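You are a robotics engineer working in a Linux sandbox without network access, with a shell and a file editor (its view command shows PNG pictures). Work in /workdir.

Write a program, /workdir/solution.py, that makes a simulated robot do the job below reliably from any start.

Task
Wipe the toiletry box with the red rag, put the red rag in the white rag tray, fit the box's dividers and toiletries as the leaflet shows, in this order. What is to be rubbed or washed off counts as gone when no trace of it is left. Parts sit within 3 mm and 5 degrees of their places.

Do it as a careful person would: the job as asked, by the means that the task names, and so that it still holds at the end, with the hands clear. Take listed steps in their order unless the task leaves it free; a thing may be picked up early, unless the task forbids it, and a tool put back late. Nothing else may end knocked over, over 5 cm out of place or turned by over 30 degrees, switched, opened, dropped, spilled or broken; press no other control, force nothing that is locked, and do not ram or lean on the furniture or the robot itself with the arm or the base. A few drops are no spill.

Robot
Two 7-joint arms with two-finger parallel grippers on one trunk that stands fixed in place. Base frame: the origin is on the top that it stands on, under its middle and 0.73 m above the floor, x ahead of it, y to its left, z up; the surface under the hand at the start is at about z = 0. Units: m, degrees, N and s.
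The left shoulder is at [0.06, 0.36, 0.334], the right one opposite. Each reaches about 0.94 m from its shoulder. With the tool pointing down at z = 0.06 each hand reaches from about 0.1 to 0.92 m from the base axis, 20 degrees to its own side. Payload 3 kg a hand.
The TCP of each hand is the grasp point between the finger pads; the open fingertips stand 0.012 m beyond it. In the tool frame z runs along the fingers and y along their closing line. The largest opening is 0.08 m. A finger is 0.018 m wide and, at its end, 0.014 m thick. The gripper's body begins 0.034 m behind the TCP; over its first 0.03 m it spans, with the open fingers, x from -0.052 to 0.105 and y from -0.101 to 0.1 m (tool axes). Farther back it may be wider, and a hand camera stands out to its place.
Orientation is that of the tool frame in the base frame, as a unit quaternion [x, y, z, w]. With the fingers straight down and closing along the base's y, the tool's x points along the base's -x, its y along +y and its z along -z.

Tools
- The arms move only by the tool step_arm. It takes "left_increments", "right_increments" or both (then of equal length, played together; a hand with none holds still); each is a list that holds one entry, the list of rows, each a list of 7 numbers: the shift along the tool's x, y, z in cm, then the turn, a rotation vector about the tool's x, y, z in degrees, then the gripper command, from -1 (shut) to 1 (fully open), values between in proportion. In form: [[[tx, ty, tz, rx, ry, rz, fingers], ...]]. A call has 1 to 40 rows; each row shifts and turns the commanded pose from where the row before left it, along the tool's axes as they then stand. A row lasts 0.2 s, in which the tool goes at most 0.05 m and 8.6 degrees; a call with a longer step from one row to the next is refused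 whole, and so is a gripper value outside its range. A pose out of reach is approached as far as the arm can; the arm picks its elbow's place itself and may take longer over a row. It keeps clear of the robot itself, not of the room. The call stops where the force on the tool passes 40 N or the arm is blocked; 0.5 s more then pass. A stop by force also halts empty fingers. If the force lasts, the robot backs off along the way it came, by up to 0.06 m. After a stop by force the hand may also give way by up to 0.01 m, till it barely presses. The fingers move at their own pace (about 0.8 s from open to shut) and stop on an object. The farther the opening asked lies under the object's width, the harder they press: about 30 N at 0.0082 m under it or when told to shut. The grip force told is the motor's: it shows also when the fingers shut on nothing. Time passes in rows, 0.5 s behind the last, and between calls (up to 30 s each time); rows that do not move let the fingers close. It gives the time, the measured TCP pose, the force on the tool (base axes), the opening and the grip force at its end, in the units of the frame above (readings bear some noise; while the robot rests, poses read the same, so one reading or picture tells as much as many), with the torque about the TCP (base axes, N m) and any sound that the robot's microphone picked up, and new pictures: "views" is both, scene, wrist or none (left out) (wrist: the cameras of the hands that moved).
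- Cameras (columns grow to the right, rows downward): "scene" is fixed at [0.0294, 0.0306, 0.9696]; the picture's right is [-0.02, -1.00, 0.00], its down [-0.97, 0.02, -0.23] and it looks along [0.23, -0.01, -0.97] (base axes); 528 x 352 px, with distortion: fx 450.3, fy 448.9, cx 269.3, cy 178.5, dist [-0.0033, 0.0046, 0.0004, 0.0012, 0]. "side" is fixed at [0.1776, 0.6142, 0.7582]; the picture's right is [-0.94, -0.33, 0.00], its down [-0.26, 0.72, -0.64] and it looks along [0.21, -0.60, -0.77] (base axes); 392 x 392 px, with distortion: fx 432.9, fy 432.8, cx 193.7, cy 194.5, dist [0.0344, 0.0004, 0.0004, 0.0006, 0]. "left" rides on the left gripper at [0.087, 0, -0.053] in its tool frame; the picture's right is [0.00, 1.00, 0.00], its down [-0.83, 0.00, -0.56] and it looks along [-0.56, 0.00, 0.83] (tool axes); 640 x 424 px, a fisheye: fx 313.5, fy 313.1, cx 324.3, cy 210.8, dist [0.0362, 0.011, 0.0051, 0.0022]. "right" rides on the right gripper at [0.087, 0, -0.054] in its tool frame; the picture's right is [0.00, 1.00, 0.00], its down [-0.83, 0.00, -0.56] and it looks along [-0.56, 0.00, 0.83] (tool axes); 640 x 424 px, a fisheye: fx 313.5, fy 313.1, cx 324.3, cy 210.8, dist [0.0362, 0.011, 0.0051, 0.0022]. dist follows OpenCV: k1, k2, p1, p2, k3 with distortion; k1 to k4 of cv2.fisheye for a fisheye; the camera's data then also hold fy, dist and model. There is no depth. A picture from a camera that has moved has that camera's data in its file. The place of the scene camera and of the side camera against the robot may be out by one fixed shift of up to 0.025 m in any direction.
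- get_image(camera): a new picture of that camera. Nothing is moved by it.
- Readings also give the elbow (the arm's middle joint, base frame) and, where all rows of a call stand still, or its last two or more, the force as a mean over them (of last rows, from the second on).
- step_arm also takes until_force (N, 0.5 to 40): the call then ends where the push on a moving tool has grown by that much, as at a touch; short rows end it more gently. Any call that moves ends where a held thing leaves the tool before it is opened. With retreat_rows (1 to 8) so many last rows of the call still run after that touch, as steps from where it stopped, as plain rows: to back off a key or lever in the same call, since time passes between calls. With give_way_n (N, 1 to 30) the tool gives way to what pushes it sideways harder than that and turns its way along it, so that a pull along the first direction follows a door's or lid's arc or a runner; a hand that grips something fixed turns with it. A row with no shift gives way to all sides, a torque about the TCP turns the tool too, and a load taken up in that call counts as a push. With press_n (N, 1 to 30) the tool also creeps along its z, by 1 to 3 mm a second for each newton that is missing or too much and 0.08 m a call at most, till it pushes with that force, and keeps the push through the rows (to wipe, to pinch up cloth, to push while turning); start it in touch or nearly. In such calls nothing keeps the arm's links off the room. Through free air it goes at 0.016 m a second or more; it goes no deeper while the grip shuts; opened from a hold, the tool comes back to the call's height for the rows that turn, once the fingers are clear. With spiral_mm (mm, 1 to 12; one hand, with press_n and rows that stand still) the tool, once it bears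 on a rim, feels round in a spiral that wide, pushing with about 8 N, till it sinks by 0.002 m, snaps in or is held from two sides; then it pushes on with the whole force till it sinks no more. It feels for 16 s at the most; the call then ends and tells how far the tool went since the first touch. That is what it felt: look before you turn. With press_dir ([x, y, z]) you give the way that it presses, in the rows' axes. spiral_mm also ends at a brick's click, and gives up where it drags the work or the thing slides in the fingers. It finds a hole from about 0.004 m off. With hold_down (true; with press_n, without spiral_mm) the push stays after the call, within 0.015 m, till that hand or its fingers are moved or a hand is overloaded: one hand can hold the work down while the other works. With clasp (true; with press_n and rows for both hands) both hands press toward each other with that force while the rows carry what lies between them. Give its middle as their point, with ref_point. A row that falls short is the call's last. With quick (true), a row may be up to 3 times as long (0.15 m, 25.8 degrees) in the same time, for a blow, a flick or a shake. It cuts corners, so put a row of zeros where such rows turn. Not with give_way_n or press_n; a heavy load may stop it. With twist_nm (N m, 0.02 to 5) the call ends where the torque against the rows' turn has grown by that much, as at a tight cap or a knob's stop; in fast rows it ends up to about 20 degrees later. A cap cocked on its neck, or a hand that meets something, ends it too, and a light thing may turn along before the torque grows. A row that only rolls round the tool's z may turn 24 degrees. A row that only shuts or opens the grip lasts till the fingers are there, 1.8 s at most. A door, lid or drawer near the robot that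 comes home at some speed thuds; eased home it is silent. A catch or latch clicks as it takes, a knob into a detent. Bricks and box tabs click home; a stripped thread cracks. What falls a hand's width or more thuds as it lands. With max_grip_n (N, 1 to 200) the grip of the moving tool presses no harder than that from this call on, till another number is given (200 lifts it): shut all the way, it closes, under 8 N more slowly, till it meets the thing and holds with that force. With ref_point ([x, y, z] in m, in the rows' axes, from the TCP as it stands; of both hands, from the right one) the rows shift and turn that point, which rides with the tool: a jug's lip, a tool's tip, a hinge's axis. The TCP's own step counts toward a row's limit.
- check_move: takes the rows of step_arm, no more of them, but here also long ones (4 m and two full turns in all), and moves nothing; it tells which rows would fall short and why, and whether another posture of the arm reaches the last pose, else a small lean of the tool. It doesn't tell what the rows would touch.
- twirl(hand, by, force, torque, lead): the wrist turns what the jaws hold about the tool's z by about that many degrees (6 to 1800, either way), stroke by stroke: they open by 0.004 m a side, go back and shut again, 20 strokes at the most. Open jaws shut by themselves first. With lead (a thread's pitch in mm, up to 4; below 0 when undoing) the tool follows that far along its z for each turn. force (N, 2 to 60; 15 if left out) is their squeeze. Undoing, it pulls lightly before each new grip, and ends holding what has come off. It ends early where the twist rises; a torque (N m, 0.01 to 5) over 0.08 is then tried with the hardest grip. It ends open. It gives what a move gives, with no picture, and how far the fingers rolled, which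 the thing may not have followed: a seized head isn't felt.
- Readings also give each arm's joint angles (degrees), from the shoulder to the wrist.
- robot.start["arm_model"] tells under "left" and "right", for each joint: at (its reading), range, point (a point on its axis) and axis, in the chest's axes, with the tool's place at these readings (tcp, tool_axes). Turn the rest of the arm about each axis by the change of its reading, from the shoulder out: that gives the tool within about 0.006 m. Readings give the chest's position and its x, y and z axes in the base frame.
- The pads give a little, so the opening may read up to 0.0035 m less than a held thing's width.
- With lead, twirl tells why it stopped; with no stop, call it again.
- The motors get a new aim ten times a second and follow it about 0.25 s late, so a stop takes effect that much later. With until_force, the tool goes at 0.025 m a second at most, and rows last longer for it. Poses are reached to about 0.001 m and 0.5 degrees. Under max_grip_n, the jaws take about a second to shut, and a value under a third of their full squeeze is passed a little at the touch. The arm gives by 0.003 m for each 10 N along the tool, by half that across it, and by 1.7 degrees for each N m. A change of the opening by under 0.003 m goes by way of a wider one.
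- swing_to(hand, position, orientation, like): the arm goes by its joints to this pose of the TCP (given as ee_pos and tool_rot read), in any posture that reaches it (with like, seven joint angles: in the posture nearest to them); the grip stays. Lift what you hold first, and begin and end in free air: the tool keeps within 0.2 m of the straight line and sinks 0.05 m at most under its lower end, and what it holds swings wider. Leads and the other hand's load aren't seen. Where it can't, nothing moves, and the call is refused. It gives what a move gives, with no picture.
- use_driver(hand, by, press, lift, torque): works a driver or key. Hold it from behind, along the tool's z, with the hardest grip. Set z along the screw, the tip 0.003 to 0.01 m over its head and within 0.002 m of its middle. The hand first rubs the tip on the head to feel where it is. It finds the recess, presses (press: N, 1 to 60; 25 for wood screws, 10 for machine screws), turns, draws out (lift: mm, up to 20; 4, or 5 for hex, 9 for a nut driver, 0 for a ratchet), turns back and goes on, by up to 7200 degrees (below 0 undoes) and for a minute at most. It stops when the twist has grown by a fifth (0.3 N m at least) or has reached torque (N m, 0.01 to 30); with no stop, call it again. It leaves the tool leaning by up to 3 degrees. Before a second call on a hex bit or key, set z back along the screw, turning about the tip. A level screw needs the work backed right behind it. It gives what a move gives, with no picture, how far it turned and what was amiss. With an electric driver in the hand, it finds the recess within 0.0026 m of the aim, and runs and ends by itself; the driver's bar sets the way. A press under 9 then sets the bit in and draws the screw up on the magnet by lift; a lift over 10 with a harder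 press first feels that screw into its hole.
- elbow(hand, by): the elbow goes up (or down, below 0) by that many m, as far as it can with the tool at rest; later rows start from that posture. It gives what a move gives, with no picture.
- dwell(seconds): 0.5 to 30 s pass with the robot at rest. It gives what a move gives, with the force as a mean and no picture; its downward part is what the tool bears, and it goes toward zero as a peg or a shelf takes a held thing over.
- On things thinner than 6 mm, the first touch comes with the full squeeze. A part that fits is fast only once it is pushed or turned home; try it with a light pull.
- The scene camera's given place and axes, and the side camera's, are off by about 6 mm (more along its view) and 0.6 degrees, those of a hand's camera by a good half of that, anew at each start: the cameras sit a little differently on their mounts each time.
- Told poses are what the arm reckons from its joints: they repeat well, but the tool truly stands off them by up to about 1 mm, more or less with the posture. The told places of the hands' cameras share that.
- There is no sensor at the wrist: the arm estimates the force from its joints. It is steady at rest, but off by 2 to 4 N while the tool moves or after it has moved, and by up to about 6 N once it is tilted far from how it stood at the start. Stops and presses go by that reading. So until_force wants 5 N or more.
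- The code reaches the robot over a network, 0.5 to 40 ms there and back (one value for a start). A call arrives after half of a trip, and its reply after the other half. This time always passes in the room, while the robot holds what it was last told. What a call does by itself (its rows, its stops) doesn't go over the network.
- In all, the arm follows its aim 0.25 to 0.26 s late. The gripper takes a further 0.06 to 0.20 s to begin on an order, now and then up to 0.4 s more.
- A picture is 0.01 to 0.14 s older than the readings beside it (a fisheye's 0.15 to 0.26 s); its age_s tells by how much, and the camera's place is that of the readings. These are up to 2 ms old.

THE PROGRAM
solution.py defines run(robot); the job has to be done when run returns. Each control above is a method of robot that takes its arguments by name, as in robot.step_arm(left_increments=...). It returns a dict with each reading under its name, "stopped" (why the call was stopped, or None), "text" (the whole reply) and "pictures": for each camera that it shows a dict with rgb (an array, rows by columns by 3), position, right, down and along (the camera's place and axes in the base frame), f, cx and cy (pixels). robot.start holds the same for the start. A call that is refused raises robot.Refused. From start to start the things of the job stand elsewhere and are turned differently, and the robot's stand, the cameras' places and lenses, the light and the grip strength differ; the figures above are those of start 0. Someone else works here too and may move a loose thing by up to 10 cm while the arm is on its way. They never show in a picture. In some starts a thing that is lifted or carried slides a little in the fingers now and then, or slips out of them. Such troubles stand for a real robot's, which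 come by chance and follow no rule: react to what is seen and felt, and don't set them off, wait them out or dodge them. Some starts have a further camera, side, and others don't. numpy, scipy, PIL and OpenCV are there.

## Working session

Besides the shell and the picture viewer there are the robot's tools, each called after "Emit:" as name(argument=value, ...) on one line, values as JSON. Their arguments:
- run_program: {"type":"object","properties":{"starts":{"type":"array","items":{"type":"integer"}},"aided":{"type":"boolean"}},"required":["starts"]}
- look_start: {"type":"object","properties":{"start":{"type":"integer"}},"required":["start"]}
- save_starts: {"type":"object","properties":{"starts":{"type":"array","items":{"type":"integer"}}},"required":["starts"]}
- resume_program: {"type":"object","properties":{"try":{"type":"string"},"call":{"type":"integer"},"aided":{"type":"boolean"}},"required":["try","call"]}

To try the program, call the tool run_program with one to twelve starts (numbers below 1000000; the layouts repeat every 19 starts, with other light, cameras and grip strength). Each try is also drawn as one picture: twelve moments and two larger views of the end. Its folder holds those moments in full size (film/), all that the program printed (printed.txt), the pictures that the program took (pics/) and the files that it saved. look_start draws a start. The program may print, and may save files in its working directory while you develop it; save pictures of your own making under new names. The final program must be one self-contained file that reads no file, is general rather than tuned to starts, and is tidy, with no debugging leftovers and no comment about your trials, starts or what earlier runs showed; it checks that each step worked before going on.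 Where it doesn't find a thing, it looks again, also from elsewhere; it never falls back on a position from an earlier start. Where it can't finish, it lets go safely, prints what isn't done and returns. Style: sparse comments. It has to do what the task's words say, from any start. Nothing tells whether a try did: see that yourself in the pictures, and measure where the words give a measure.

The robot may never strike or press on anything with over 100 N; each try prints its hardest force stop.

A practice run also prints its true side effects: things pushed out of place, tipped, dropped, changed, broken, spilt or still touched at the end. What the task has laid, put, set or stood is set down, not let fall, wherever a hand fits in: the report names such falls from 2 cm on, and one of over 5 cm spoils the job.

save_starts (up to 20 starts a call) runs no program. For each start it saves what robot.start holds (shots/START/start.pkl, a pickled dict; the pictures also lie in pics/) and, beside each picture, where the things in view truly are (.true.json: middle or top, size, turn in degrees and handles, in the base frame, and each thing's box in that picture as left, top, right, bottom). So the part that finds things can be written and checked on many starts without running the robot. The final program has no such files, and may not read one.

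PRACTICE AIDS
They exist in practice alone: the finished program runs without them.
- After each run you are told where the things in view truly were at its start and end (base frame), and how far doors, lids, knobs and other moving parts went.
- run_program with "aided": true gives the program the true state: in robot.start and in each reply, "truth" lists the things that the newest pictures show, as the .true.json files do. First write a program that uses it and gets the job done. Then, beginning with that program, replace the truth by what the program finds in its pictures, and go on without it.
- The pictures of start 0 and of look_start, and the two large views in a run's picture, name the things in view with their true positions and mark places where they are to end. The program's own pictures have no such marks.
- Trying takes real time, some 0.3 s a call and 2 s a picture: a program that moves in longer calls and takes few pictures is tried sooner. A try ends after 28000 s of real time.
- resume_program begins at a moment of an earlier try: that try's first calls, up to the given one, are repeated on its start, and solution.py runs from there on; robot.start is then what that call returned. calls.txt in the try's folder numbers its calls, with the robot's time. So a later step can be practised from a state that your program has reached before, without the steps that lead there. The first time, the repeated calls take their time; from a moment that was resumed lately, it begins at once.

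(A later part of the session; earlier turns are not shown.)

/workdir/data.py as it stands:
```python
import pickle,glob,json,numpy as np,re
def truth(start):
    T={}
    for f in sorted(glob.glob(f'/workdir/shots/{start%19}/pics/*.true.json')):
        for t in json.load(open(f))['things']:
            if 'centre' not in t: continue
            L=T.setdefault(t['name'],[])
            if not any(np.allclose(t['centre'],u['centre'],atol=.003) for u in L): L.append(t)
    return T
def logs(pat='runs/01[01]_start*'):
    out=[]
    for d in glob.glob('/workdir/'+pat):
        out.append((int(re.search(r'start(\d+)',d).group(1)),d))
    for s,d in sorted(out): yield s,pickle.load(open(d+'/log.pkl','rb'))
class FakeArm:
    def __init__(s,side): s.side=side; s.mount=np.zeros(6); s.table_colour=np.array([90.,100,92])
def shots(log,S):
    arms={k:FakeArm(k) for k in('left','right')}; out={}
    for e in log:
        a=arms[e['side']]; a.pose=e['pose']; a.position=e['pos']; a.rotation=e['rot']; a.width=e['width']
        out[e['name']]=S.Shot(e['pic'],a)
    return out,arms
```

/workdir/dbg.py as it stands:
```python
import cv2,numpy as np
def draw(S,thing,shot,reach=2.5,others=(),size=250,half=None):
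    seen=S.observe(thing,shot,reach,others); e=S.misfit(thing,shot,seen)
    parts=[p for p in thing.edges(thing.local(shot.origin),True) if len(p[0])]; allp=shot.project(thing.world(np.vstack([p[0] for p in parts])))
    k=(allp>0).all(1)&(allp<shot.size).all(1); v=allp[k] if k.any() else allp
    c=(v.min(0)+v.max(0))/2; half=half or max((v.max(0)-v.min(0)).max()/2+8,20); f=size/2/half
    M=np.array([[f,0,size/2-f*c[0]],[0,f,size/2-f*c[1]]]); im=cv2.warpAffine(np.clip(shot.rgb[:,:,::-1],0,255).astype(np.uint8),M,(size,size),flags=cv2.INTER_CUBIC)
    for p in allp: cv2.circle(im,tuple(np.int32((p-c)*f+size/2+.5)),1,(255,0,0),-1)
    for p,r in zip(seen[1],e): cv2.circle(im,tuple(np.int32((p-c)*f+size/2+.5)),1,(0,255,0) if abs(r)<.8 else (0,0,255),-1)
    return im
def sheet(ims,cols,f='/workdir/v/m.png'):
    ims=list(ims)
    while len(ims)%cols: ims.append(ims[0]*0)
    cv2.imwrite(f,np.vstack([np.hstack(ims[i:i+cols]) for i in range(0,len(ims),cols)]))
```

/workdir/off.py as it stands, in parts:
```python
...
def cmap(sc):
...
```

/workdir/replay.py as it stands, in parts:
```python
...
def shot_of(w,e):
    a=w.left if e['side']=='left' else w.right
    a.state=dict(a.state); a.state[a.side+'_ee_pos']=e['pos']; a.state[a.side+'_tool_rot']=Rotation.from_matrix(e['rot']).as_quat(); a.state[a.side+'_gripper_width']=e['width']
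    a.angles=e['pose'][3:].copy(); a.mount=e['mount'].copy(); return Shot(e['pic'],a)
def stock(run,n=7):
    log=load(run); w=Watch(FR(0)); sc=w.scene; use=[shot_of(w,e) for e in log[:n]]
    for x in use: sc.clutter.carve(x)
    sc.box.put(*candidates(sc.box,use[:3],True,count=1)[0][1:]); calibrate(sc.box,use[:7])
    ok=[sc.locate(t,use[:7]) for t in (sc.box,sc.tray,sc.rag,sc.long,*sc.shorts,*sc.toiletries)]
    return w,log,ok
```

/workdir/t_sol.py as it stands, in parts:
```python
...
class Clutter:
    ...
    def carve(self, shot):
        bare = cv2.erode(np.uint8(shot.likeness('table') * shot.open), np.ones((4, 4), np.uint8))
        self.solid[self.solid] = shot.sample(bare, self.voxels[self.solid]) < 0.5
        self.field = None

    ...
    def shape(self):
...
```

Emit:
run_program(starts=[36,37,38,39,41,44,45,47,50,51,52,53], aided=true)

```text
start 36: the program ran to its end; ended at 495 s after 236 calls; force stops 0; side effects: none; picture: runs/023_start36/film.png
truly, at the start (base frame, m): red rag middle [0.255, 0.362, 0.017], its own corners [[0.19, 0.418, 0.001], [0.195, 0.37, 0.001], [0.314, 0.278, 0.001], [0.308, 0.434, 0.016]], 43% lying open; toiletry box middle [0.235, 0.121, 0.04], turned -87.0 degrees; white rag tray top [0.385, 0.365, 0.004], turned -90.0 degrees; short divider middle [0.13, -0.038, 0.03], turned -1.0 degrees; short divider middle [0.129, -0.078, 0.03], turned -1.0 degrees; long divider middle [0.129, -0.118, 0.03], turned -1.0 degrees; toner bottle middle [0.372, 0.101, 0.069], turned -130.0 degrees; lotion bottle middle [0.287, -0.077, 0.055], turned -106.0 degrees; balm pot middle [0.457, -0.174, 0.034], turned 133.0 degrees; toiletry leaflet middle [0.573, 0.106, 0.133], turned -88.0 degrees;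 white rag tray middle [0.385, 0.365, 0.013], turned -90.0 degrees; ring peg middle [0.385, -0.27, 0.028], turned -90.0 degrees
truly, at the end (base frame, m): red rag middle [0.397, 0.376, 0.021], its own corners [[0.432, 0.334, 0.005], [0.402, 0.419, 0.005], [0.338, 0.317, 0.005], [0.418, 0.338, 0.005]], 29% lying open; toiletry box middle [0.238, 0.122, 0.04], turned -88.0 degrees; white rag tray top [0.385, 0.365, 0.004], turned -90.0 degrees; short divider middle [0.236, 0.156, 0.028], turned -178.0 degrees; short divider middle [0.239, 0.087, 0.028], turned -178.0 degrees; long divider middle [0.238, 0.122, 0.028], turned -88.0 degrees; toner bottle middle [0.372, 0.101, 0.069], turned -130.0 degrees; lotion bottle middle [0.287, -0.077, 0.055], turned -106.0 degrees; balm pot middle [0.401, -0.154, 0.022], turned -144.0 degrees; drawer knob middle [0.385, -0.51, 0.028], turned 90.0 degrees; low wall middle [0.24, -0.48, 0.049], turned 0.0 degrees; drawer knob middle [0.385, -0.463, 0.028], turned 90.0 degrees; low wall middle [0.24, -0.44, 0.049], turned 0.0 degrees; cubby base middle [0.332, -0.68, 0.009], turned -90.0 degrees; cubby leaflet middle [0.569, -0.48, 0.133], turned -90.0 degrees; low wall middle [0.24, -0.4, 0.049], turned 0.0 degrees
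Trying again: the balm pot slipped out
Trying again: no room to put the balm pot down
Trying again: no room to put the balm pot down
Trying again: no room to put the balm pot down
Trying again: no room to put the balm pot down
Trying again: no room to put the balm pot down
Stopped: too many tries. Not done: fit the balm pot; fit the lotion bottle; fit the toner bottle; check the balm pot; check the lotion bottle
clock 443, 37 pictures

start 37: the program ran to its end; ended at 605 s after 331 calls; force stops 0; side effects: none; picture: runs/023_start37/film.png
truly, at the start (base frame, m): red rag middle [0.305, 0.362, 0.017], its own corners [[0.24, 0.418, 0.001], [0.245, 0.37, 0.001], [0.367, 0.28, 0.001], [0.36, 0.43, 0.009]], 42% lying open; toiletry box middle [0.329, 0.133, 0.04], turned -8.0 degrees; white rag tray top [0.44, 0.355, 0.004], turned -88.0 degrees; short divider middle [0.263, -0.024, 0.03], turned -11.0 degrees; short divider middle [0.256, -0.063, 0.03], turned -11.0 degrees; long divider middle [0.248, -0.102, 0.03], turned -11.0 degrees; toner bottle middle [0.413, -0.02, 0.069], turned -114.0 degrees; lotion bottle middle [0.366, -0.19, 0.055], turned 169.0 degrees; balm pot middle [0.165, -0.196, 0.034], turned 119.0 degrees; toiletry leaflet middle [0.629, 0.128, 0.133], turned -91.0 degrees; white rag tray middle [0.44, 0.355, 0.013], turned -88.0 degrees; ring peg middle [0.435, -0.27, 0.028], turned -90.0 degrees; ring peg middle [0.435, -0.31, 0.028], turned -90.0 degrees
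truly, at the end (base frame, m): red rag middle [0.428, 0.341, 0.023], its own corners [[0.431, 0.324, 0.005], [0.437, 0.31, 0.006], [0.441, 0.394, 0.008], [0.434, 0.399, 0.006]], 21% lying open; toiletry box middle [0.327, 0.133, 0.04], turned -7.0 degrees; white rag tray top [0.44, 0.355, 0.004], turned -88.0 degrees; short divider middle [0.361, 0.129, 0.028], turned -97.0 degrees; short divider middle [0.293, 0.137, 0.028], turned -97.0 degrees; long divider middle [0.327, 0.133, 0.028], turned -7.0 degrees; toner bottle middle [0.261, 0.173, 0.075], turned 83.0 degrees; lotion bottle middle [0.401, 0.157, 0.061], turned -138.0 degrees; balm pot middle [0.322, 0.1, 0.04], turned -129.0 degrees; low wall middle [0.29, -0.48, 0.049], turned 0.0 degrees; low wall middle [0.29, -0.44, 0.049], turned 0.0 degrees; drawer knob middle [0.435, -0.51, 0.028], turned 90.0 degrees; drawer knob middle [0.435, -0.463, 0.028], turned 90.0 degrees; low wall middle [0.29, -0.4, 0.049], turned 0.0 degrees; cubby base middle [0.382, -0.68, 0.009], turned -90.0 degrees; upper divider middle [0.29, -0.36, 0.068], turned 0.0 degrees
clock 598, 60 pictures

start 38: the program ran to its end; ended at 633 s after 425 calls; force stops 0; side effects: none; picture: runs/023_start38/film.png
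truly, at the start (base frame, m): red rag middle [0.255, 0.262, 0.016], its own corners [[0.189, 0.319, 0.001], [0.195, 0.27, 0.001], [0.317, 0.179, 0.001], [0.317, 0.321, 0.003]], 42% lying open; toiletry box middle [0.232, 0.005, 0.04], turned 8.0 degrees; white rag tray top [0.39, 0.295, 0.004], turned -91.0 degrees; short divider middle [0.285, -0.129, 0.03], turned -7.0 degrees; short divider middle [0.281, -0.169, 0.03], turned -7.0 degrees; long divider middle [0.276, -0.209, 0.03], turned -7.0 degrees; toner bottle middle [0.319, -0.285, 0.069], turned 85.0 degrees; lotion bottle middle [0.407, -0.053, 0.055], turned 87.0 degrees; balm pot middle [0.184, -0.281, 0.034], turned -88.0 degrees; toiletry leaflet middle [0.577, 0.017, 0.133], turned -90.0 degrees; white rag tray middle [0.39, 0.295, 0.013], turned -91.0 degrees; ring peg middle [0.385, -0.37, 0.028], turned -90.0 degrees; cubby leaflet middle [0.569, -0.58, 0.133], turned -90.0 degrees; ring peg middle [0.385, -0.41, 0.028], turned -90.0 degrees
truly, at the end (base frame, m): red rag middle [0.38, 0.311, 0.019], its own corners [[0.425, 0.359, 0.006], [0.359, 0.317, 0.006], [0.36, 0.235, 0.005], [0.439, 0.271, 0.005]], 28% lying open; toiletry box middle [0.235, 0.004, 0.04], turned 7.0 degrees; white rag tray top [0.39, 0.295, 0.004], turned -91.0 degrees; short divider middle [0.269, 0.007, 0.028], turned -83.0 degrees; short divider middle [0.2, -0.001, 0.028], turned 97.0 degrees; long divider middle [0.234, 0.003, 0.028], turned 7.0 degrees; toner bottle middle [0.16, 0.028, 0.075], turned 97.0 degrees; lotion bottle middle [0.3, 0.044, 0.061], turned 169.0 degrees; balm pot middle [0.239, -0.029, 0.04], turned -81.0 degrees; low wall middle [0.24, -0.58, 0.049], turned 0.0 degrees; low wall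 middle [0.24, -0.54, 0.049], turned 0.0 degrees; upper divider middle [0.24, -0.46, 0.068], turned 0.0 degrees; drawer knob middle [0.385, -0.563, 0.028], turned 90.0 degrees; drawer knob middle [0.385, -0.61, 0.028], turned 90.0 degrees; low wall middle [0.24, -0.5, 0.049], turned 0.0 degrees; tall side middle [0.24, -0.42, 0.081], turned 0.0 degrees
Trying again: the hand met something at the toner bottle
clock 625, 68 pictures

start 39: the program ran to its end; ended at 512 s after 289 calls; force stops 0; side effects: none; picture: runs/023_start39/film.png
truly, at the start (base frame, m): red rag middle [0.255, 0.312, 0.017], its own corners [[0.19, 0.368, 0.001], [0.195, 0.32, 0.001], [0.314, 0.228, 0.001], [0.308, 0.384, 0.016]], 43% lying open; toiletry box middle [0.203, 0.1, 0.04], turned 11.0 degrees; white rag tray top [0.385, 0.315, 0.004], turned -90.0 degrees; short divider middle [0.197, -0.045, 0.03], turned -9.0 degrees; short divider middle [0.191, -0.084, 0.03], turned -9.0 degrees; long divider middle [0.185, -0.124, 0.03], turned -9.0 degrees; toner bottle middle [0.357, -0.242, 0.069], turned -148.0 degrees; lotion bottle middle [0.43, -0.174, 0.055], turned -163.0 degrees; balm pot middle [0.061, -0.218, 0.034], turned 136.0 degrees; toiletry leaflet middle [0.571, 0.152, 0.133], turned -90.0 degrees; white rag tray middle [0.385, 0.315, 0.013], turned -90.0 degrees; ring peg middle [0.385, -0.32, 0.028], turned -90.0 degrees; ring peg middle [0.385, -0.36, 0.028], turned -90.0 degrees
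truly, at the end (base frame, m): red rag middle [0.383, 0.335, 0.024], its own corners [[0.365, 0.337, 0.009], [0.348, 0.355, 0.009], [0.431, 0.292, 0.008], [0.416, 0.31, 0.007]], 26% lying open; toiletry box middle [0.204, 0.103, 0.04], turned 11.0 degrees; white rag tray top [0.385, 0.315, 0.004], turned -90.0 degrees; short divider middle [0.238, 0.11, 0.028], turned -79.0 degrees; short divider middle [0.17, 0.096, 0.028], turned -79.0 degrees; long divider middle [0.204, 0.103, 0.028], turned 11.0 degrees; toner bottle middle [0.129, 0.121, 0.075], turned 101.0 degrees; lotion bottle middle [0.266, 0.151, 0.061], turned -76.0 degrees; balm pot middle [0.21, 0.071, 0.04], turned 133.0 degrees; low wall middle [0.24, -0.53, 0.049], turned 0.0 degrees; drawer knob middle [0.385, -0.56, 0.028], turned 90.0 degrees; drawer knob middle [0.385, -0.513, 0.028], turned 90.0 degrees; low wall middle [0.24, -0.49, 0.049], turned 0.0 degrees; low wall middle [0.24, -0.45, 0.049], turned 0.0 degrees; upper divider middle [0.24, -0.41, 0.068], turned 0.0 degrees; wedge key middle [0.386, -0.472, 0.024], turned 0.0 degrees
clock 508, 53 pictures

start 41: the program ran to its end; ended at 580 s after 337 calls; force stops 0; side effects: none; picture: runs/023_start41/film.png
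truly, at the start (base frame, m): red rag middle [0.306, 0.262, 0.016], its own corners [[0.239, 0.319, 0.001], [0.245, 0.27, 0.001], [0.367, 0.179, 0.001], [0.367, 0.321, 0.003]], 42% lying open; toiletry box middle [0.268, 0.056, 0.04], turned -92.0 degrees; white rag tray top [0.441, 0.317, 0.004], turned -87.0 degrees; short divider middle [0.356, -0.178, 0.03], turned 1.0 degrees; short divider middle [0.356, -0.218, 0.03], turned 1.0 degrees; long divider middle [0.357, -0.258, 0.03], turned 1.0 degrees; toner bottle middle [0.374, -0.097, 0.069], turned 11.0 degrees; lotion bottle middle [0.214, -0.315, 0.055], turned -128.0 degrees; balm pot middle [0.251, -0.111, 0.034], turned 14.0 degrees; white rag tray middle [0.441, 0.317, 0.013], turned -87.0 degrees; toiletry leaflet middle [0.629, 0.03, 0.133], turned -90.0 degrees; ring peg middle [0.435, -0.37, 0.028], turned -90.0 degrees; ring peg middle [0.435, -0.41, 0.028], turned -90.0 degrees
truly, at the end (base frame, m): red rag middle [0.442, 0.307, 0.019], its own corners [[0.393, 0.319, 0.019], [0.483, 0.274, 0.006], [0.449, 0.372, 0.005], [0.409, 0.376, 0.006]], 33% lying open; toiletry box middle [0.271, 0.056, 0.04], turned -92.0 degrees; white rag tray top [0.441, 0.317, 0.004], turned -87.0 degrees; short divider middle [0.272, 0.091, 0.028], turned -2.0 degrees; short divider middle [0.269, 0.022, 0.028], turned -2.0 degrees; long divider middle [0.27, 0.056, 0.028], turned -92.0 degrees; toner bottle middle [0.306, 0.126, 0.075], turned 86.0 degrees; lotion bottle middle [0.301, -0.014, 0.061], turned -11.0 degrees; balm pot middle [0.238, 0.058, 0.04], turned 27.0 degrees; low wall middle [0.29, -0.58, 0.049], turned 0.0 degrees; low wall middle [0.29, -0.54, 0.049], turned 0.0 degrees; upper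 divider middle [0.29, -0.46, 0.068], turned 0.0 degrees; low wall middle [0.29, -0.5, 0.049], turned 0.0 degrees; tall side middle [0.29, -0.42, 0.081], turned 0.0 degrees; drawer knob middle [0.435, -0.563, 0.028], turned 90.0 degrees; drawer knob middle [0.435, -0.61, 0.028], turned 90.0 degrees
clock 574, 61 pictures

start 44: the program ran to its end; ended at 621 s after 344 calls; force stops 0; side effects: none; picture: runs/023_start44/film.png
truly, at the start (base frame, m): red rag middle [0.306, 0.364, 0.014], its own corners [[0.223, 0.403, 0.001], [0.245, 0.369, 0.001], [0.368, 0.279, 0.001], [0.385, 0.438, 0.001]], 47% lying open; toiletry box middle [0.224, 0.108, 0.04], turned 174.0 degrees; white rag tray top [0.468, 0.399, 0.004], turned -109.0 degrees; short divider middle [0.288, -0.021, 0.03], turned -4.0 degrees; short divider middle [0.285, -0.061, 0.03], turned -4.0 degrees; long divider middle [0.282, -0.101, 0.03], turned -4.0 degrees; toner bottle middle [0.181, -0.29, 0.069], turned 129.0 degrees; lotion bottle middle [0.41, 0.125, 0.055], turned 65.0 degrees; balm pot middle [0.233, -0.183, 0.034], turned 54.0 degrees; toiletry leaflet middle [0.57, 0.036, 0.133], turned -95.0 degrees; white rag tray middle [0.468, 0.399, 0.013], turned -109.0 degrees; ring peg middle [0.435, -0.27, 0.028], turned -90.0 degrees; ring peg middle [0.435, -0.31, 0.028], turned -90.0 degrees; ring peg middle [0.435, -0.35, 0.028], turned -90.0 degrees; divider holder middle [0.285, -0.061, 0.01], turned -4.0 degrees; tall side middle [0.29, -0.28, 0.081], turned 0.0 degrees
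truly, at the end (base frame, m): red rag middle [0.464, 0.382, 0.023], its own corners [[0.435, 0.397, 0.007], [0.494, 0.355, 0.006], [0.499, 0.433, 0.005], [0.454, 0.445, 0.005]], 23% lying open; toiletry box middle [0.225, 0.107, 0.04], turned 174.0 degrees; white rag tray top [0.468, 0.399, 0.004], turned -109.0 degrees; short divider middle [0.259, 0.103, 0.028], turned 84.0 degrees; short divider middle [0.191, 0.11, 0.028], turned 84.0 degrees; long divider middle [0.225, 0.106, 0.028], turned -6.0 degrees; toner bottle middle [0.181, -0.29, 0.069], turned 129.0 degrees; lotion bottle middle [0.152, 0.081, 0.061], turned 147.0 degrees; balm pot middle [0.229, 0.141, 0.04], turned 47.0 degrees; low wall middle [0.29, -0.48, 0.049], turned 0.0 degrees; low wall middle [0.29, -0.44, 0.049], turned 0.0 degrees; drawer knob middle [0.435, -0.51, 0.028], turned 90.0 degrees; drawer knob middle [0.435, -0.463, 0.028], turned 90.0 degrees; low wall middle [0.29, -0.4, 0.049], turned 0.0 degrees; cubby base middle [0.382, -0.68, 0.009], turned -90.0 degrees; upper divider middle [0.29, -0.36, 0.068], turned 0.0 degrees
Trying again: the long divider slipped out
Trying again: no room for the hand at the toner bottle
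Trying again: no room for the hand at the toner bottle
Trying again: no room for the hand at the toner bottle
Trying again: no room for the hand at the toner bottle
Trying again: no room for the hand at the toner bottle
Trying again: no room for the hand at the toner bottle
Stopped: too many tries. Not done: fit the toner bottle; check the balm pot; check the lotion bottle
clock 611, 69 pictures

start 45: the program ran to its end; ended at 561 s after 363 calls; force stops 0; side effects: none; picture: runs/023_start45/film.png
truly, at the start (base frame, m): red rag middle [0.305, 0.262, 0.016], its own corners [[0.238, 0.319, 0.001], [0.245, 0.27, 0.001], [0.369, 0.182, 0.001], [0.37, 0.32, 0.001]], 43% lying open; toiletry box middle [0.239, 0.001, 0.04], turned -179.0 degrees; white rag tray top [0.442, 0.251, 0.004], turned -91.0 degrees; short divider middle [0.249, -0.13, 0.03], turned 5.0 degrees; short divider middle [0.252, -0.169, 0.03], turned 5.0 degrees; long divider middle [0.255, -0.209, 0.03], turned 5.0 degrees; toner bottle middle [0.272, -0.288, 0.069], turned 159.0 degrees; lotion bottle middle [0.418, -0.214, 0.055], turned 14.0 degrees; balm pot middle [0.437, -0.104, 0.034], turned 68.0 degrees; white rag tray middle [0.442, 0.251, 0.013], turned -91.0 degrees; toiletry leaflet middle [0.629, 0.03, 0.133], turned -90.0 degrees; ring peg middle [0.435, -0.37, 0.028], turned -90.0 degrees; ring peg middle [0.435, -0.41, 0.028], turned -90.0 degrees; ring peg middle [0.435, -0.45, 0.028], turned -90.0 degrees; cubby leaflet middle [0.619, -0.58, 0.133], turned -90.0 degrees; wedge key middle [0.436, -0.486, 0.024], turned 0.0 degrees
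truly, at the end (base frame, m): red rag middle [0.434, 0.228, 0.019], its own corners [[0.439, 0.228, 0.005], [0.468, 0.196, 0.005], [0.459, 0.296, 0.005], [0.408, 0.294, 0.019]], 27% lying open; toiletry box middle [0.239, -0.005, 0.04], turned -179.0 degrees; white rag tray top [0.442, 0.251, 0.004], turned -91.0 degrees; short divider middle [0.274, -0.005, 0.028], turned -89.0 degrees; short divider middle [0.205, -0.006, 0.028], turned 91.0 degrees; long divider middle [0.239, -0.006, 0.028], turned 1.0 degrees; toner bottle middle [0.31, -0.038, 0.075], turned 1.0 degrees; lotion bottle middle [0.17, -0.04, 0.061], turned -75.0 degrees; balm pot middle [0.238, 0.028, 0.04], turned 69.0 degrees; low wall middle [0.29, -0.58, 0.049], turned 0.0 degrees; low wall middle [0.29, -0.54, 0.049], turned 0.0 degrees; upper divider middle [0.29, -0.46, 0.068], turned 0.0 degrees; low wall middle [0.29, -0.5, 0.049], turned 0.0 degrees; tall side middle [0.29, -0.42, 0.081], turned 0.0 degrees; drawer knob middle [0.435, -0.563, 0.028], turned 90.0 degrees; drawer knob middle [0.435, -0.61, 0.028], turned 90.0 degrees
clock 553, 57 pictures

start 47: the program ran to its end; ended at 723 s after 370 calls; force stops 0; side effects: none; picture: runs/023_start47/film.png
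truly, at the start (base frame, m): red rag middle [0.305, 0.362, 0.017], its own corners [[0.24, 0.418, 0.001], [0.245, 0.37, 0.001], [0.364, 0.278, 0.001], [0.358, 0.434, 0.016]], 43% lying open; toiletry box middle [0.28, 0.119, 0.04], turned -90.0 degrees; white rag tray top [0.435, 0.365, 0.004], turned -90.0 degrees; short divider middle [0.224, -0.056, 0.03], turned -26.0 degrees; short divider middle [0.206, -0.092, 0.03], turned -26.0 degrees; long divider middle [0.189, -0.128, 0.03], turned -26.0 degrees; toner bottle middle [0.362, -0.208, 0.069], turned 10.0 degrees; lotion bottle middle [0.524, -0.155, 0.055], turned -6.0 degrees; balm pot middle [0.373, -0.097, 0.034], turned -45.0 degrees; white rag tray middle [0.435, 0.365, 0.013], turned -90.0 degrees; toiletry leaflet middle [0.624, 0.123, 0.133], turned -88.0 degrees; ring peg middle [0.435, -0.27, 0.028], turned -90.0 degrees; ring peg middle [0.435, -0.31, 0.028], turned -90.0 degrees; ring peg middle [0.435, -0.35, 0.028], turned -90.0 degrees; tall side middle [0.29, -0.28, 0.081], turned 0.0 degrees
truly, at the end (base frame, m): red rag middle [0.437, 0.358, 0.022], its own corners [[0.483, 0.423, 0.005], [0.407, 0.32, 0.006], [0.487, 0.347, 0.005], [0.432, 0.335, 0.011]], 26% lying open; toiletry box middle [0.281, 0.12, 0.04], turned -89.0 degrees; white rag tray top [0.435, 0.365, 0.004], turned -90.0 degrees; short divider middle [0.282, 0.086, 0.028], turned -179.0 degrees; short divider middle [0.281, 0.155, 0.028], turned -179.0 degrees; long divider middle [0.281, 0.12, 0.028], turned 91.0 degrees; toner bottle middle [0.314, 0.19, 0.075], turned 1.0 degrees; lotion bottle middle [0.316, 0.05, 0.061], turned 85.0 degrees; balm pot middle [0.248, 0.12, 0.04], turned -135.0 degrees;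 low wall middle [0.29, -0.48, 0.049], turned 0.0 degrees; low wall middle [0.29, -0.44, 0.049], turned 0.0 degrees; drawer knob middle [0.435, -0.51, 0.028], turned 90.0 degrees; drawer knob middle [0.435, -0.463, 0.028], turned 90.0 degrees; low wall middle [0.29, -0.4, 0.049], turned 0.0 degrees; cubby base middle [0.382, -0.68, 0.009], turned -90.0 degrees; upper divider middle [0.29, -0.36, 0.068], turned 0.0 degrees
Trying again: the rag is not wholly in its tray
Trying again: the rag is not wholly in its tray
Trying again: the rag is not wholly in its tray
clock 717, 62 pictures

start 50: the program ran to its end; ended at 525 s after 293 calls; force stops 0; side effects: none; picture: runs/023_start50/film.png
truly, at the start (base frame, m): red rag middle [0.305, 0.262, 0.016], its own corners [[0.237, 0.318, 0.001], [0.245, 0.27, 0.001], [0.368, 0.18, 0.001], [0.371, 0.318, 0.001]], 42% lying open; toiletry box middle [0.268, 0.004, 0.04], turned -14.0 degrees; white rag tray top [0.442, 0.291, 0.004], turned -94.0 degrees; short divider middle [0.238, -0.137, 0.03], turned 3.0 degrees; short divider middle [0.241, -0.177, 0.03], turned 3.0 degrees; long divider middle [0.243, -0.217, 0.03], turned 3.0 degrees; toner bottle middle [0.458, -0.17, 0.069], turned -83.0 degrees; lotion bottle middle [0.452, -0.242, 0.055], turned -95.0 degrees; balm pot middle [0.192, -0.289, 0.034], turned -60.0 degrees; ring peg middle [0.435, -0.37, 0.028], turned -90.0 degrees; ring peg middle [0.435, -0.41, 0.028], turned -90.0 degrees; cubby leaflet middle [0.619, -0.58, 0.133], turned -90.0 degrees; ring peg middle [0.435, -0.45, 0.028], turned -90.0 degrees; white rag tray middle [0.442, 0.291, 0.013], turned -94.0 degrees; toiletry leaflet middle [0.623, -0.035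, 0.133], turned -91.0 degrees; wedge key middle [0.436, -0.486, 0.024], turned 0.0 degrees
truly, at the end (base frame, m): red rag middle [0.421, 0.301, 0.022], its own corners [[0.457, 0.365, 0.005], [0.388, 0.287, 0.005], [0.423, 0.23, 0.005], [0.506, 0.277, 0.005]], 33% lying open; toiletry box middle [0.269, 0.006, 0.04], turned -14.0 degrees; white rag tray top [0.442, 0.291, 0.004], turned -94.0 degrees; short divider middle [0.235, 0.014, 0.028], turned -104.0 degrees; short divider middle [0.302, -0.003, 0.028], turned 76.0 degrees; long divider middle [0.268, 0.006, 0.028], turned -14.0 degrees; toner bottle middle [0.21, 0.054, 0.075], turned -14.0 degrees; lotion bottle middle [0.345, 0.021, 0.061], turned 12.0 degrees; balm pot middle [0.259, -0.026, 0.04], turned -59.0 degrees; low wall middle [0.29, -0.58, 0.049], turned 0.0 degrees; low wall middle [0.29, -0.54, 0.049], turned 0.0 degrees; upper divider middle [0.29, -0.46, 0.068], turned 0.0 degrees; low wall middle [0.29, -0.5, 0.049], turned 0.0 degrees; tall side middle [0.29, -0.42, 0.081], turned 0.0 degrees; drawer knob middle [0.435, -0.563, 0.028], turned 90.0 degrees; drawer knob middle [0.435, -0.61, 0.028], turned 90.0 degrees
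clock 518, 53 pictures

start 51: the program ran to its end; ended at 564 s after 291 calls; force stops 0; side effects: none; picture: runs/023_start51/film.png
truly, at the start (base frame, m): red rag middle [0.305, 0.262, 0.017], its own corners [[0.24, 0.318, 0.001], [0.245, 0.27, 0.001], [0.364, 0.178, 0.001], [0.358, 0.334, 0.016]], 43% lying open; toiletry box middle [0.214, 0.042, 0.04], turned -138.0 degrees; white rag tray top [0.435, 0.265, 0.004], turned -90.0 degrees; short divider middle [0.297, -0.142, 0.03], turned 0.0 degrees; short divider middle [0.297, -0.182, 0.03], turned 0.0 degrees; long divider middle [0.296, -0.222, 0.03], turned 0.0 degrees; toner bottle middle [0.485, -0.057, 0.069], turned -109.0 degrees; lotion bottle middle [0.504, -0.311, 0.055], turned -163.0 degrees; balm pot middle [0.408, -0.281, 0.034], turned -10.0 degrees; white rag tray middle [0.435, 0.265, 0.013], turned -90.0 degrees; toiletry leaflet middle [0.627, 0.049, 0.133], turned -89.0 degrees; ring peg middle [0.435, -0.37, 0.028], turned -90.0 degrees; divider holder middle [0.297, -0.182, 0.01], turned 0.0 degrees; ring peg middle [0.435, -0.41, 0.028], turned -90.0 degrees; tall side middle [0.29, -0.38, 0.081], turned 0.0 degrees; ring peg middle [0.435, -0.45, 0.028], turned -90.0 degrees
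truly, at the end (base frame, m): red rag middle [0.453, 0.258, 0.024], its own corners [[0.438, 0.229, 0.006], [0.471, 0.255, 0.005], [0.451, 0.281, 0.005], [0.412, 0.293, 0.005]], 22% lying open; toiletry box middle [0.214, 0.039, 0.04], turned -139.0 degrees; white rag tray top [0.435, 0.265, 0.004], turned -90.0 degrees; short divider middle [0.24, 0.062, 0.028], turned 131.0 degrees; short divider middle [0.188, 0.016, 0.028], turned 131.0 degrees; long divider middle [0.214, 0.039, 0.028], turned 41.0 degrees; toner bottle middle [0.289, 0.061, 0.075], turned -138.0 degrees; lotion bottle middle [0.183, -0.033, 0.061], turned 73.0 degrees; balm pot middle [0.192, 0.065, 0.04], turned 152.0 degrees; low wall middle [0.29, -0.58, 0.049], turned 0.0 degrees; low wall middle [0.29, -0.54, 0.049], turned 0.0 degrees; upper divider middle [0.29, -0.46, 0.068], turned 0.0 degrees; low wall middle [0.29, -0.5, 0.049], turned 0.0 degrees; tall side middle [0.29, -0.42, 0.081], turned 0.0 degrees; drawer knob middle [0.435, -0.563, 0.028], turned 90.0 degrees; drawer knob middle [0.435, -0.61, 0.028], turned 90.0 degrees
clock 554, 53 pictures

start 52: the program ran to its end; ended at 567 s after 300 calls; force stops 0; side effects: none; picture: runs/023_start52/film.png
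truly, at the start (base frame, m): red rag middle [0.255, 0.162, 0.017], its own corners [[0.19, 0.218, 0.001], [0.195, 0.17, 0.001], [0.314, 0.078, 0.001], [0.308, 0.234, 0.016]], 43% lying open; toiletry box middle [0.198, -0.045, 0.04], turned -83.0 degrees; white rag tray top [0.385, 0.165, 0.004], turned -90.0 degrees; short divider middle [0.258, -0.24, 0.03], turned 28.0 degrees; short divider middle [0.277, -0.275, 0.03], turned 28.0 degrees; long divider middle [0.296, -0.31, 0.03], turned 28.0 degrees; toner bottle middle [0.351, -0.123, 0.069], turned 145.0 degrees; lotion bottle middle [0.132, -0.22, 0.055], turned 76.0 degrees; balm pot middle [0.441, -0.35, 0.034], turned -8.0 degrees; toiletry leaflet middle [0.571, -0.049, 0.133], turned -91.0 degrees; ring peg middle [0.385, -0.47, 0.028], turned -90.0 degrees; white rag tray middle [0.385, 0.165, 0.013], turned -90.0 degrees; tall side middle [0.24, -0.48, 0.081], turned 0.0 degrees; ring peg middle [0.385, -0.51, 0.028], turned -90.0 degrees; divider holder middle [0.277, -0.275, 0.01], turned 28.0 degrees; tall side middle [0.24, -0.52, 0.081], turned 0.0 degrees
truly, at the end (base frame, m): red rag middle [0.372, 0.158, 0.023], its own corners [[0.331, 0.192, 0.007], [0.329, 0.163, 0.012], [0.425, 0.108, 0.018], [0.445, 0.184, 0.005]], 29% lying open; toiletry box middle [0.198, -0.046, 0.04], turned -83.0 degrees; white rag tray top [0.385, 0.165, 0.004], turned -90.0 degrees; short divider middle [0.194, -0.012, 0.028], turned -173.0 degrees; short divider middle [0.202, -0.08, 0.028], turned -173.0 degrees; long divider middle [0.198, -0.046, 0.028], turned 97.0 degrees; toner bottle middle [0.222, 0.028, 0.075], turned 97.0 degrees; lotion bottle middle [0.24, -0.111, 0.061], turned 53.0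 degrees; balm pot middle [0.165, -0.051, 0.04], turned 14.0 degrees; upper divider middle [0.24, -0.56, 0.068], turned 0.0 degrees; tall side middle [0.24, -0.52, 0.081], turned 0.0 degrees; tall side middle [0.24, -0.48, 0.081], turned 0.0 degrees; low wall middle [0.24, -0.6, 0.049], turned 0.0 degrees; low wall middle [0.24, -0.64, 0.049], turned 0.0 degrees; ring peg middle [0.385, -0.55, 0.028], turned -90.0 degrees; address label middle [0.23, 0.6, 0.075], turned -90.0 degrees
clock 562, 54 pictures

start 53: the program ran to its end; ended at 510 s after 288 calls; force stops 0; side effects: none; picture: runs/023_start53/film.png
truly, at the start (base frame, m): red rag middle [0.305, 0.262, 0.016], its own corners [[0.238, 0.318, 0.001], [0.245, 0.27, 0.001], [0.367, 0.179, 0.001], [0.366, 0.333, 0.001]], 43% lying open; toiletry box middle [0.27, 0.03, 0.04], turned -92.0 degrees; white rag tray top [0.446, 0.243, 0.004], turned -91.0 degrees; short divider middle [0.278, -0.149, 0.03], turned 4.0 degrees; short divider middle [0.281, -0.189, 0.03], turned 4.0 degrees; long divider middle [0.284, -0.228, 0.03], turned 4.0 degrees; toner bottle middle [0.424, -0.172, 0.069], turned 43.0 degrees; lotion bottle middle [0.497, -0.207, 0.055], turned -178.0 degrees; balm pot middle [0.344, -0.302, 0.034], turned -126.0 degrees; toiletry leaflet middle [0.631, 0.079, 0.133], turned -90.0 degrees; white rag tray middle [0.446, 0.243, 0.013], turned -91.0 degrees; ring peg middle [0.435, -0.37, 0.028], turned -90.0 degrees; ring peg middle [0.435, -0.41, 0.028], turned -90.0 degrees; ring peg middle [0.435, -0.45, 0.028], turned -90.0 degrees; cubby leaflet middle [0.619, -0.58, 0.133], turned -90.0 degrees; wedge key middle [0.436, -0.486, 0.024], turned 0.0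 degrees
truly, at the end (base frame, m): red rag middle [0.45, 0.247, 0.019], its own corners [[0.452, 0.217, 0.005], [0.452, 0.279, 0.007], [0.418, 0.258, 0.007], [0.435, 0.18, 0.005]], 28% lying open; toiletry box middle [0.273, 0.029, 0.04], turned -92.0 degrees; white rag tray top [0.446, 0.243, 0.004], turned -91.0 degrees; short divider middle [0.274, 0.064, 0.028], turned -2.0 degrees; short divider middle [0.272, -0.005, 0.028], turned -2.0 degrees; long divider middle [0.273, 0.029, 0.028], turned -92.0 degrees; toner bottle middle [0.307, 0.098, 0.075], turned -1.0 degrees; lotion bottle middle [0.305, -0.042, 0.061], turned -179.0 degrees; balm pot middle [0.24, 0.03, 0.04], turned -158.0 degrees; low wall middle [0.29, -0.58, 0.049], turned 0.0 degrees; low wall middle [0.29, -0.54, 0.049], turned 0.0 degrees; upper divider middle [0.29, -0.46, 0.068], turned 0.0 degrees; low wall middle [0.29, -0.5, 0.049], turned 0.0 degrees; tall side middle [0.29, -0.42, 0.081], turned 0.0 degrees; drawer knob middle [0.435, -0.563, 0.028], turned 90.0 degrees; drawer knob middle [0.435, -0.61, 0.028], turned 90.0 degrees
clock 503, 53 pictures
```

```bash
cd /workdir; grep -n -A40 "===== balm" runs/023_start36/trace.txt | cut -c1-200 | head -64
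```

```text
155:===== balm pot
156-t412 snap 31 look_at<view right [ 478.2 -174.   217.9] [ 0. 22.  0.] w80.0 
157-     confirm balm pot   -> True err [ 0.1 -0.   0.6] yaw 0.0 tilt 0/0
158-     locate balm pot   -> True err [ 0.1 -0.   0.6] yaw 0.0 tilt 0/0
159-t414 snap 32 pick<fit right [ 456.6 -174.    98.8] [ 0. 10.  0.] w64.0 
160-     confirm balm pot  -> True err [ 0.6 -0.1 -0.2] yaw 0.0 tilt 0/0
161-     grasp balm pot right [ 458. -174.   64.] [ 0. 10.  0.] grip [ 0.  0. 64.] [ 0. 10.  0.] w 0.046
162-t417   play right 1 {'until_force': 12} [ 457.3 -174.3   64.5] F [ 0.  -0.8  0.7] w64.0 
163-     width 44.5 F [ 0.2 -1.3  0.6]
164-t424   play right 22 {} [ 404.8 -113.3  179.8] F [ 0.2 -2.3 -0.3] w0.0 stopped in row 9 (right hand): the held thing left the tool; the commanded pose is now the
165-PRINT Trying again: the balm pot slipped out
166-t427 snap 33 look_at<view right [ 382.9 -130.2  207.2] [35.6 34.   0. ] w80.0 
167-t429 snap 34 look_at<view right [ 486.2 -129.4  217.6] [35.6 22.   0. ] w80.0 
168-t432 snap 35 look_at<view right [431.2 -18.9 207.1] [35.6 34.   0. ] w80.0 
169-     confirm toiletry box   -> True err [-0.3 -0.2 -0.6] yaw -0.1 tilt 0/0
170-     locate toiletry box   -> True err [-0.3 -0.2 -0.6] yaw -0.1 tilt 0/0
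171-     confirm lotion bottle    -> True err [ 0.2  0.4 -0.3] yaw -0.0 tilt 0/0
172-     locate_fallen balm pot   -> True err [ 0.8 -0.5  0.3] yaw -0.0 tilt 89/91 at [ 508. -141.   23.]
173-     examine balm pot  -> True 
174-t443 snap 36 look_at<view left [ 521.  -124.5  217.6] [49.4 22.   0. ] w79.6 
175-     confirm balm pot  -> True err [ 1.  -0.2 -0. ] yaw -0.0 tilt 89/91
176-     locate balm pot   -> True err [ 1.  -0.2 -0. ] yaw -0.0 tilt 89/91
177-     confirm lotion bottle   -> True err [ 1.1  0.7 -0.3] yaw -0.0 tilt 0/0
178-     locate lotion bottle   -> True err [ 1.1  0.7 -0.3] yaw -0.0 tilt 0/0
179-     grasp balm pot left [ 492. -152.   23.] [35.  1. -5.] grip [ 0.  0. 14.] [  0. -90.   0.] w 0.046
180-t449   play left 1 {'until_force': 12} [ 491.1 -151.3   22.4] F [ 1.4  0.2 -0.6] w63.6 
181-     width 42.9 F [ 0.3  1.5 -0.5]
182-PRINT Trying again: no room to put the balm pot down
183-PRINT Trying again: no room to put the balm pot down
184-PRINT Trying again: no room to put the balm pot down
185-PRINT Trying again: no room to put the balm pot down
186-PRINT Trying again: no room to put the balm pot down
187-PRINT Stopped: too many tries. Not done: fit the balm pot; fit the lotion bottle; fit the toner bottle; check the balm pot; check the lotion bottle
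188-t476   play left 2 {'until_force': 8} [ 412.3 -168.6   28.3] F [ 0.3  0.9 -3.1] w42.9 
189-t478   play left 6 {'until_force': 6} [ 412.1 -169.4   22.4] F [-0.4  0.7 -0.8] w42.9 stopped in row 6 (left hand): the force on the tool changed by as much as was asked; the c
```

```bash
cd /workdir; grep -n -A28 "===== toner" runs/023_start44/trace.txt | cut -c1-200 | head -42; echo; grep -n -B10 -A3 "PRINT" runs/023_start38/trace.txt | cut -c1-200; echo; grep -n -E "is_stowed|snap.*view" runs/023_start47/trace.txt | cut -c1-150 | sed -n 3,22p
```

```text
244:===== toner bottle
245-t553 snap 56 look_at<view right [ 196.3 -250.6  206.4] [69.4 34.   0. ] w79.9 
246-     confirm toner bottle   -> True err [ 0.3 -0.5 -0.8] yaw -0.1 tilt 0/0
247-     locate toner bottle   -> True err [ 0.3 -0.5 -0.8] yaw -0.1 tilt 0/0
248-   check right [ 0.2  -0.25  0.21 69.41 34.    0.  ] [ 0.18 -0.29  0.12 98.85 58.    0.  ] right hand would fall short: row 7 (row 7: the arm would meet the robot's body; short by 0.049 m and 0.0 
249-   check right [ 0.2  -0.25  0.21 69.41 34.    0.  ] [ 0.18 -0.29  0.12 98.85 58.    0.  ] right hand would fall short: row 8 (row 8: the arm would meet the robot's body; short by 0.047 m and 0.0 
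250-   check right [ 0.2  -0.25  0.21 69.41 34.    0.  ] [ 0.18 -0.29  0.12 98.85 58.    0.  ] right hand would fall short: row 13 (row 13: the arm would meet the robot's body; short by 0.047 m and 0.
251-   check right [ 0.2  -0.25  0.21 69.41 34.    0.  ] [ 0.18 -0.29  0.12 98.85 58.    0.  ] right hand would fall short: row 14 (row 14: the arm would meet the robot's body; short by 0.047 m and 0.
252-   check right [ 0.2  -0.25  0.21 69.41 34.    0.  ] [ 0.18 -0.29  0.12 98.85 72.    0.  ] right hand would fall short: row 7 (row 7: the arm would meet the robot's body; short by 0.045 m and 0.0 
253-   check right [ 0.2  -0.25  0.21 69.41 34.    0.  ] [ 0.18 -0.29  0.12 98.85 72.    0.  ] right hand would fall short: row 8 (row 8: the arm would meet the robot's body; short by 0.045 m and 0.0 
254-   check right [ 0.2  -0.25  0.21 69.41 34.    0.  ] [ 0.18 -0.29  0.12 98.85 72.    0.  ] right hand would fall short: row 13 (row 13: the arm would meet the robot's body; short by 0.045 m and 0.
255-   check right [ 0.2  -0.25  0.21 69.41 34.    0.  ] [ 0.18 -0.29  0.12 98.85 72.    0.  ] right hand would fall short: row 14 (row 14: the arm would meet the robot's body; short by 0.045 m and 0.
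256-t564 snap 57 look_at<look_around left [ 348.1 -322.   235.5] [25. 34.  0.] w79.9 
257-t566 snap 58 look_at<look_around left [ 219.9 -313.3  238. ] [25. 34.  0.] w79.9 
258-     look_around toner bottle ->  
259-     set_aside toner bottle -> False 
260-PRINT Trying again: no room for the hand at the toner bottle
261:===== toner bottle
262-t573 snap 59 look_at<look_around left [ 349.3 -322.2  236.8] [25. 34.  0.] w79.9 
263-t576 snap 60 look_at<look_around left [ 219.2 -313.1  237.2] [25. 34.  0.] w79.9 
264-     look_around toner bottle ->  
265-     set_aside toner bottle -> False 
266-PRINT Trying again: no room for the hand at the toner bottle
267:===== toner bottle
268-t582 snap 61 look_at<look_around left [ 348.8 -323.   236.7] [25. 34.  0.] w79.9 
269-t585 snap 62 look_at<look_around left [ 219.6 -313.3  237.9] [25. 34.  0.] w79.9 
270-     look_around toner bottle ->  
271-     set_aside toner bottle -> False 
272-PRINT Trying again: no room for the hand at the toner bottle
273:===== toner bottle
274-t592 snap 63 look_at<look_around left [ 349.5 -321.7  236.7] [25. 34.  0.] w79.9 
275-t594 snap 64 look_at<look_around left [ 218.5 -313.3  237.8] [25. 34.  0.] w79.9 
276-     look_around toner bottle ->  
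277-     set_aside toner bottle -> False 
278-PRINT Trying again: no room for the hand at the toner bottle
279:===== toner bottle
280-t600 snap 65 look_at<look_around left [ 349.1 -323.   236.1] [25. 34.  0.] w79.9 
281-t602 snap 66 look_at<look_around left [ 219.7 -312.9  238.1] [25. 34.  0.] w79.9 
282-     look_around toner bottle ->  
283-     set_aside toner bottle -> False 
284-PRINT Trying again: no room for the hand at the toner bottle
285:===== toner bottle

308-     confirm toiletry box   -> True err [-0.9  0.8  0.5] yaw -0.5 tilt 0/0
309-     locate toiletry box   -> True err [-0.9  0.8  0.5] yaw -0.5 tilt 0/0
310-     confirm toner bottle   -> False err [ 1.9 -7.7 -0.3] yaw -0.5 tilt 0/0
311-     locate toner bottle   -> True err [-0.4  1.8 -0.2] yaw 0.3 tilt 0/0
312-     inspect  toner bottle ->  seen off [-2.5  4.5 -0.7] e1.70 true off [-2.81  4.18] yaw 1.0
313-t571 snap 58 adjust<fit right [161.1  33.4 173.1] [ 7.2 44.3 -0.6] w52.8 
314-     confirm toner bottle  -> True err [-0.7  1.3  0.1] yaw -0.5 tilt 0/0
315-     grasp toner bottle right [160.  33.  94.] [ 7. 44. -1.] grip [ 3.  0. 88.] [ 0. 44.  0.] w 0.035
316-t574   play right 1 {'until_force': 12} [160.   33.2  95.5] F [0.4 0.7 2.7] w52.8 stopped in row 1 (right hand): the force on the tool changed by as much as was asked; the 
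317-     width 52.8 F [0.4 0.7 2.7]
318:PRINT Trying again: the hand met something at the toner bottle
319-===== toner bottle
320-t578 snap 59 look_at<view right [199.3  38.7 207.6] [ 7.2 34.   0. ] w79.8 
321-     confirm toiletry box   -> True err [-0.9  0.   0.8] yaw -0.4 tilt 0/0

37:t132 snap 9 look_at<view left [321.2 118.5 207. ] [ 0.1 34.   0. ] w79.9 
53:t181 snap 10 look_at<view left [320.2 119.  207.3] [ 0.2 34.   0. ] w79.9 
63:t184 snap 11 look_at<view left [455.5 364.5 218.5] [ 0.2 22.   0. ] w79.9 
67:t212 snap 12 look_at<view right [392.8 364.6 208.3] [179.8  34.    0. ] w79.9 
71:     is_stowed  -> False 
73:t222 snap 13 look_at<view left [454.3 353.3 217.7] [-0. 22.  0.] w79.9 
77:t241 snap 14 look_at<view right [458.2 330.  206.9] [-55.  34.   0.] w79.9 
81:t273 snap 15 look_at<view left [439.6 365.9 233.2] [-180.   10.    0.] w79.9 
85:     is_stowed  -> False 
87:t279 snap 16 look_at<view left [453.7 336.1 207.2] [-30.  34.   0.] w79.9 
91:t302 snap 17 look_at<view right [459.5 331.2 207.3] [-55.  34.   0.] w79.9 
95:t329 snap 18 look_at<view left [440.2 366.2 231.6] [-180.1   10.     0. ] w79.9 
99:     is_stowed  -> False 
101:t336 snap 19 look_at<view left [441.7 379.7 218.5] [ 0. 22.  0.] w79.9 
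105:t358 snap 20 look_at<view right [457.9 331.1 205.3] [-55.  34.   0.] w79.9 
109:t390 snap 21 look_at<view left [441.  365.6 233.3] [-180.   10.    0.] w79.9 
113:     is_stowed  -> True 
115:t396 snap 22 look_at<view left [262.6 -75.1 208.6] [-26.2  34.    0. ] w79.9 
144:t462 snap 28 look_at<view right [ 243.3 -112.   207.4] [-26.5  34.    0. ] w79.9 
171:t532 snap 34 look_at<view left [ 169.6 -117.4  216.9] [-206.3   22.     0. ] w79.6 
```

```bash
cd /workdir; cat replay.py; cat > t19.py <<'E'
from replay import *
from off import cmap
from dbg import sheet
w,log,ok=stock('023_start44'); sc=w.scene
for e in log[7:59]: sc.clutter.carve(shot_of(w,e))
for t in (sc.box,*sc.parts): t.position,t.rotation=log[59]['belief'][t.name]
sc.rag.cells=sc.rag.cells-sc.rag.position+sc.tray.position
pickle.dump(sc,open('v/s44.pkl','wb'))
m=cmap(sc); m=cv2.resize(m[:, 150:],None,fx=1.7,fy=1.7,interpolation=cv2.INTER_NEAREST)
ims=[log[i]['pic']['rgb'][...,::-1] for i in (56,58)]
H=424; m=cv2.copyMakeBorder(m,0,H-m.shape[0],0,0,0)
cv2.imwrite('v/m.png',np.hstack(ims+[m]))
E
python3 t19.py
```

```text
# scene from a run's first pictures
from off import *
from t2 import tru
import glob
def load(run): return pickle.load(open(f'runs/{run}/log.pkl','rb'))
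def shot_of(w,e):
    a=w.left if e['side']=='left' else w.right
    a.state=dict(a.state); a.state[a.side+'_ee_pos']=e['pos']; a.state[a.side+'_tool_rot']=Rotation.from_matrix(e['rot']).as_quat(); a.state[a.side+'_gripper_width']=e['width']
    a.angles=e['pose'][3:].copy(); a.mount=e['mount'].copy(); return Shot(e['pic'],a)
def stock(run,n=7):
    log=load(run); w=Watch(FR(0)); sc=w.scene; use=[shot_of(w,e) for e in log[:n]]
    for x in use: sc.clutter.carve(x)
    sc.box.put(*candidates(sc.box,use[:3],True,count=1)[0][1:]); calibrate(sc.box,use[:7])
    ok=[sc.locate(t,use[:7]) for t in (sc.box,sc.tray,sc.rag,sc.long,*sc.shorts,*sc.toiletries)]
    return w,log,ok
```

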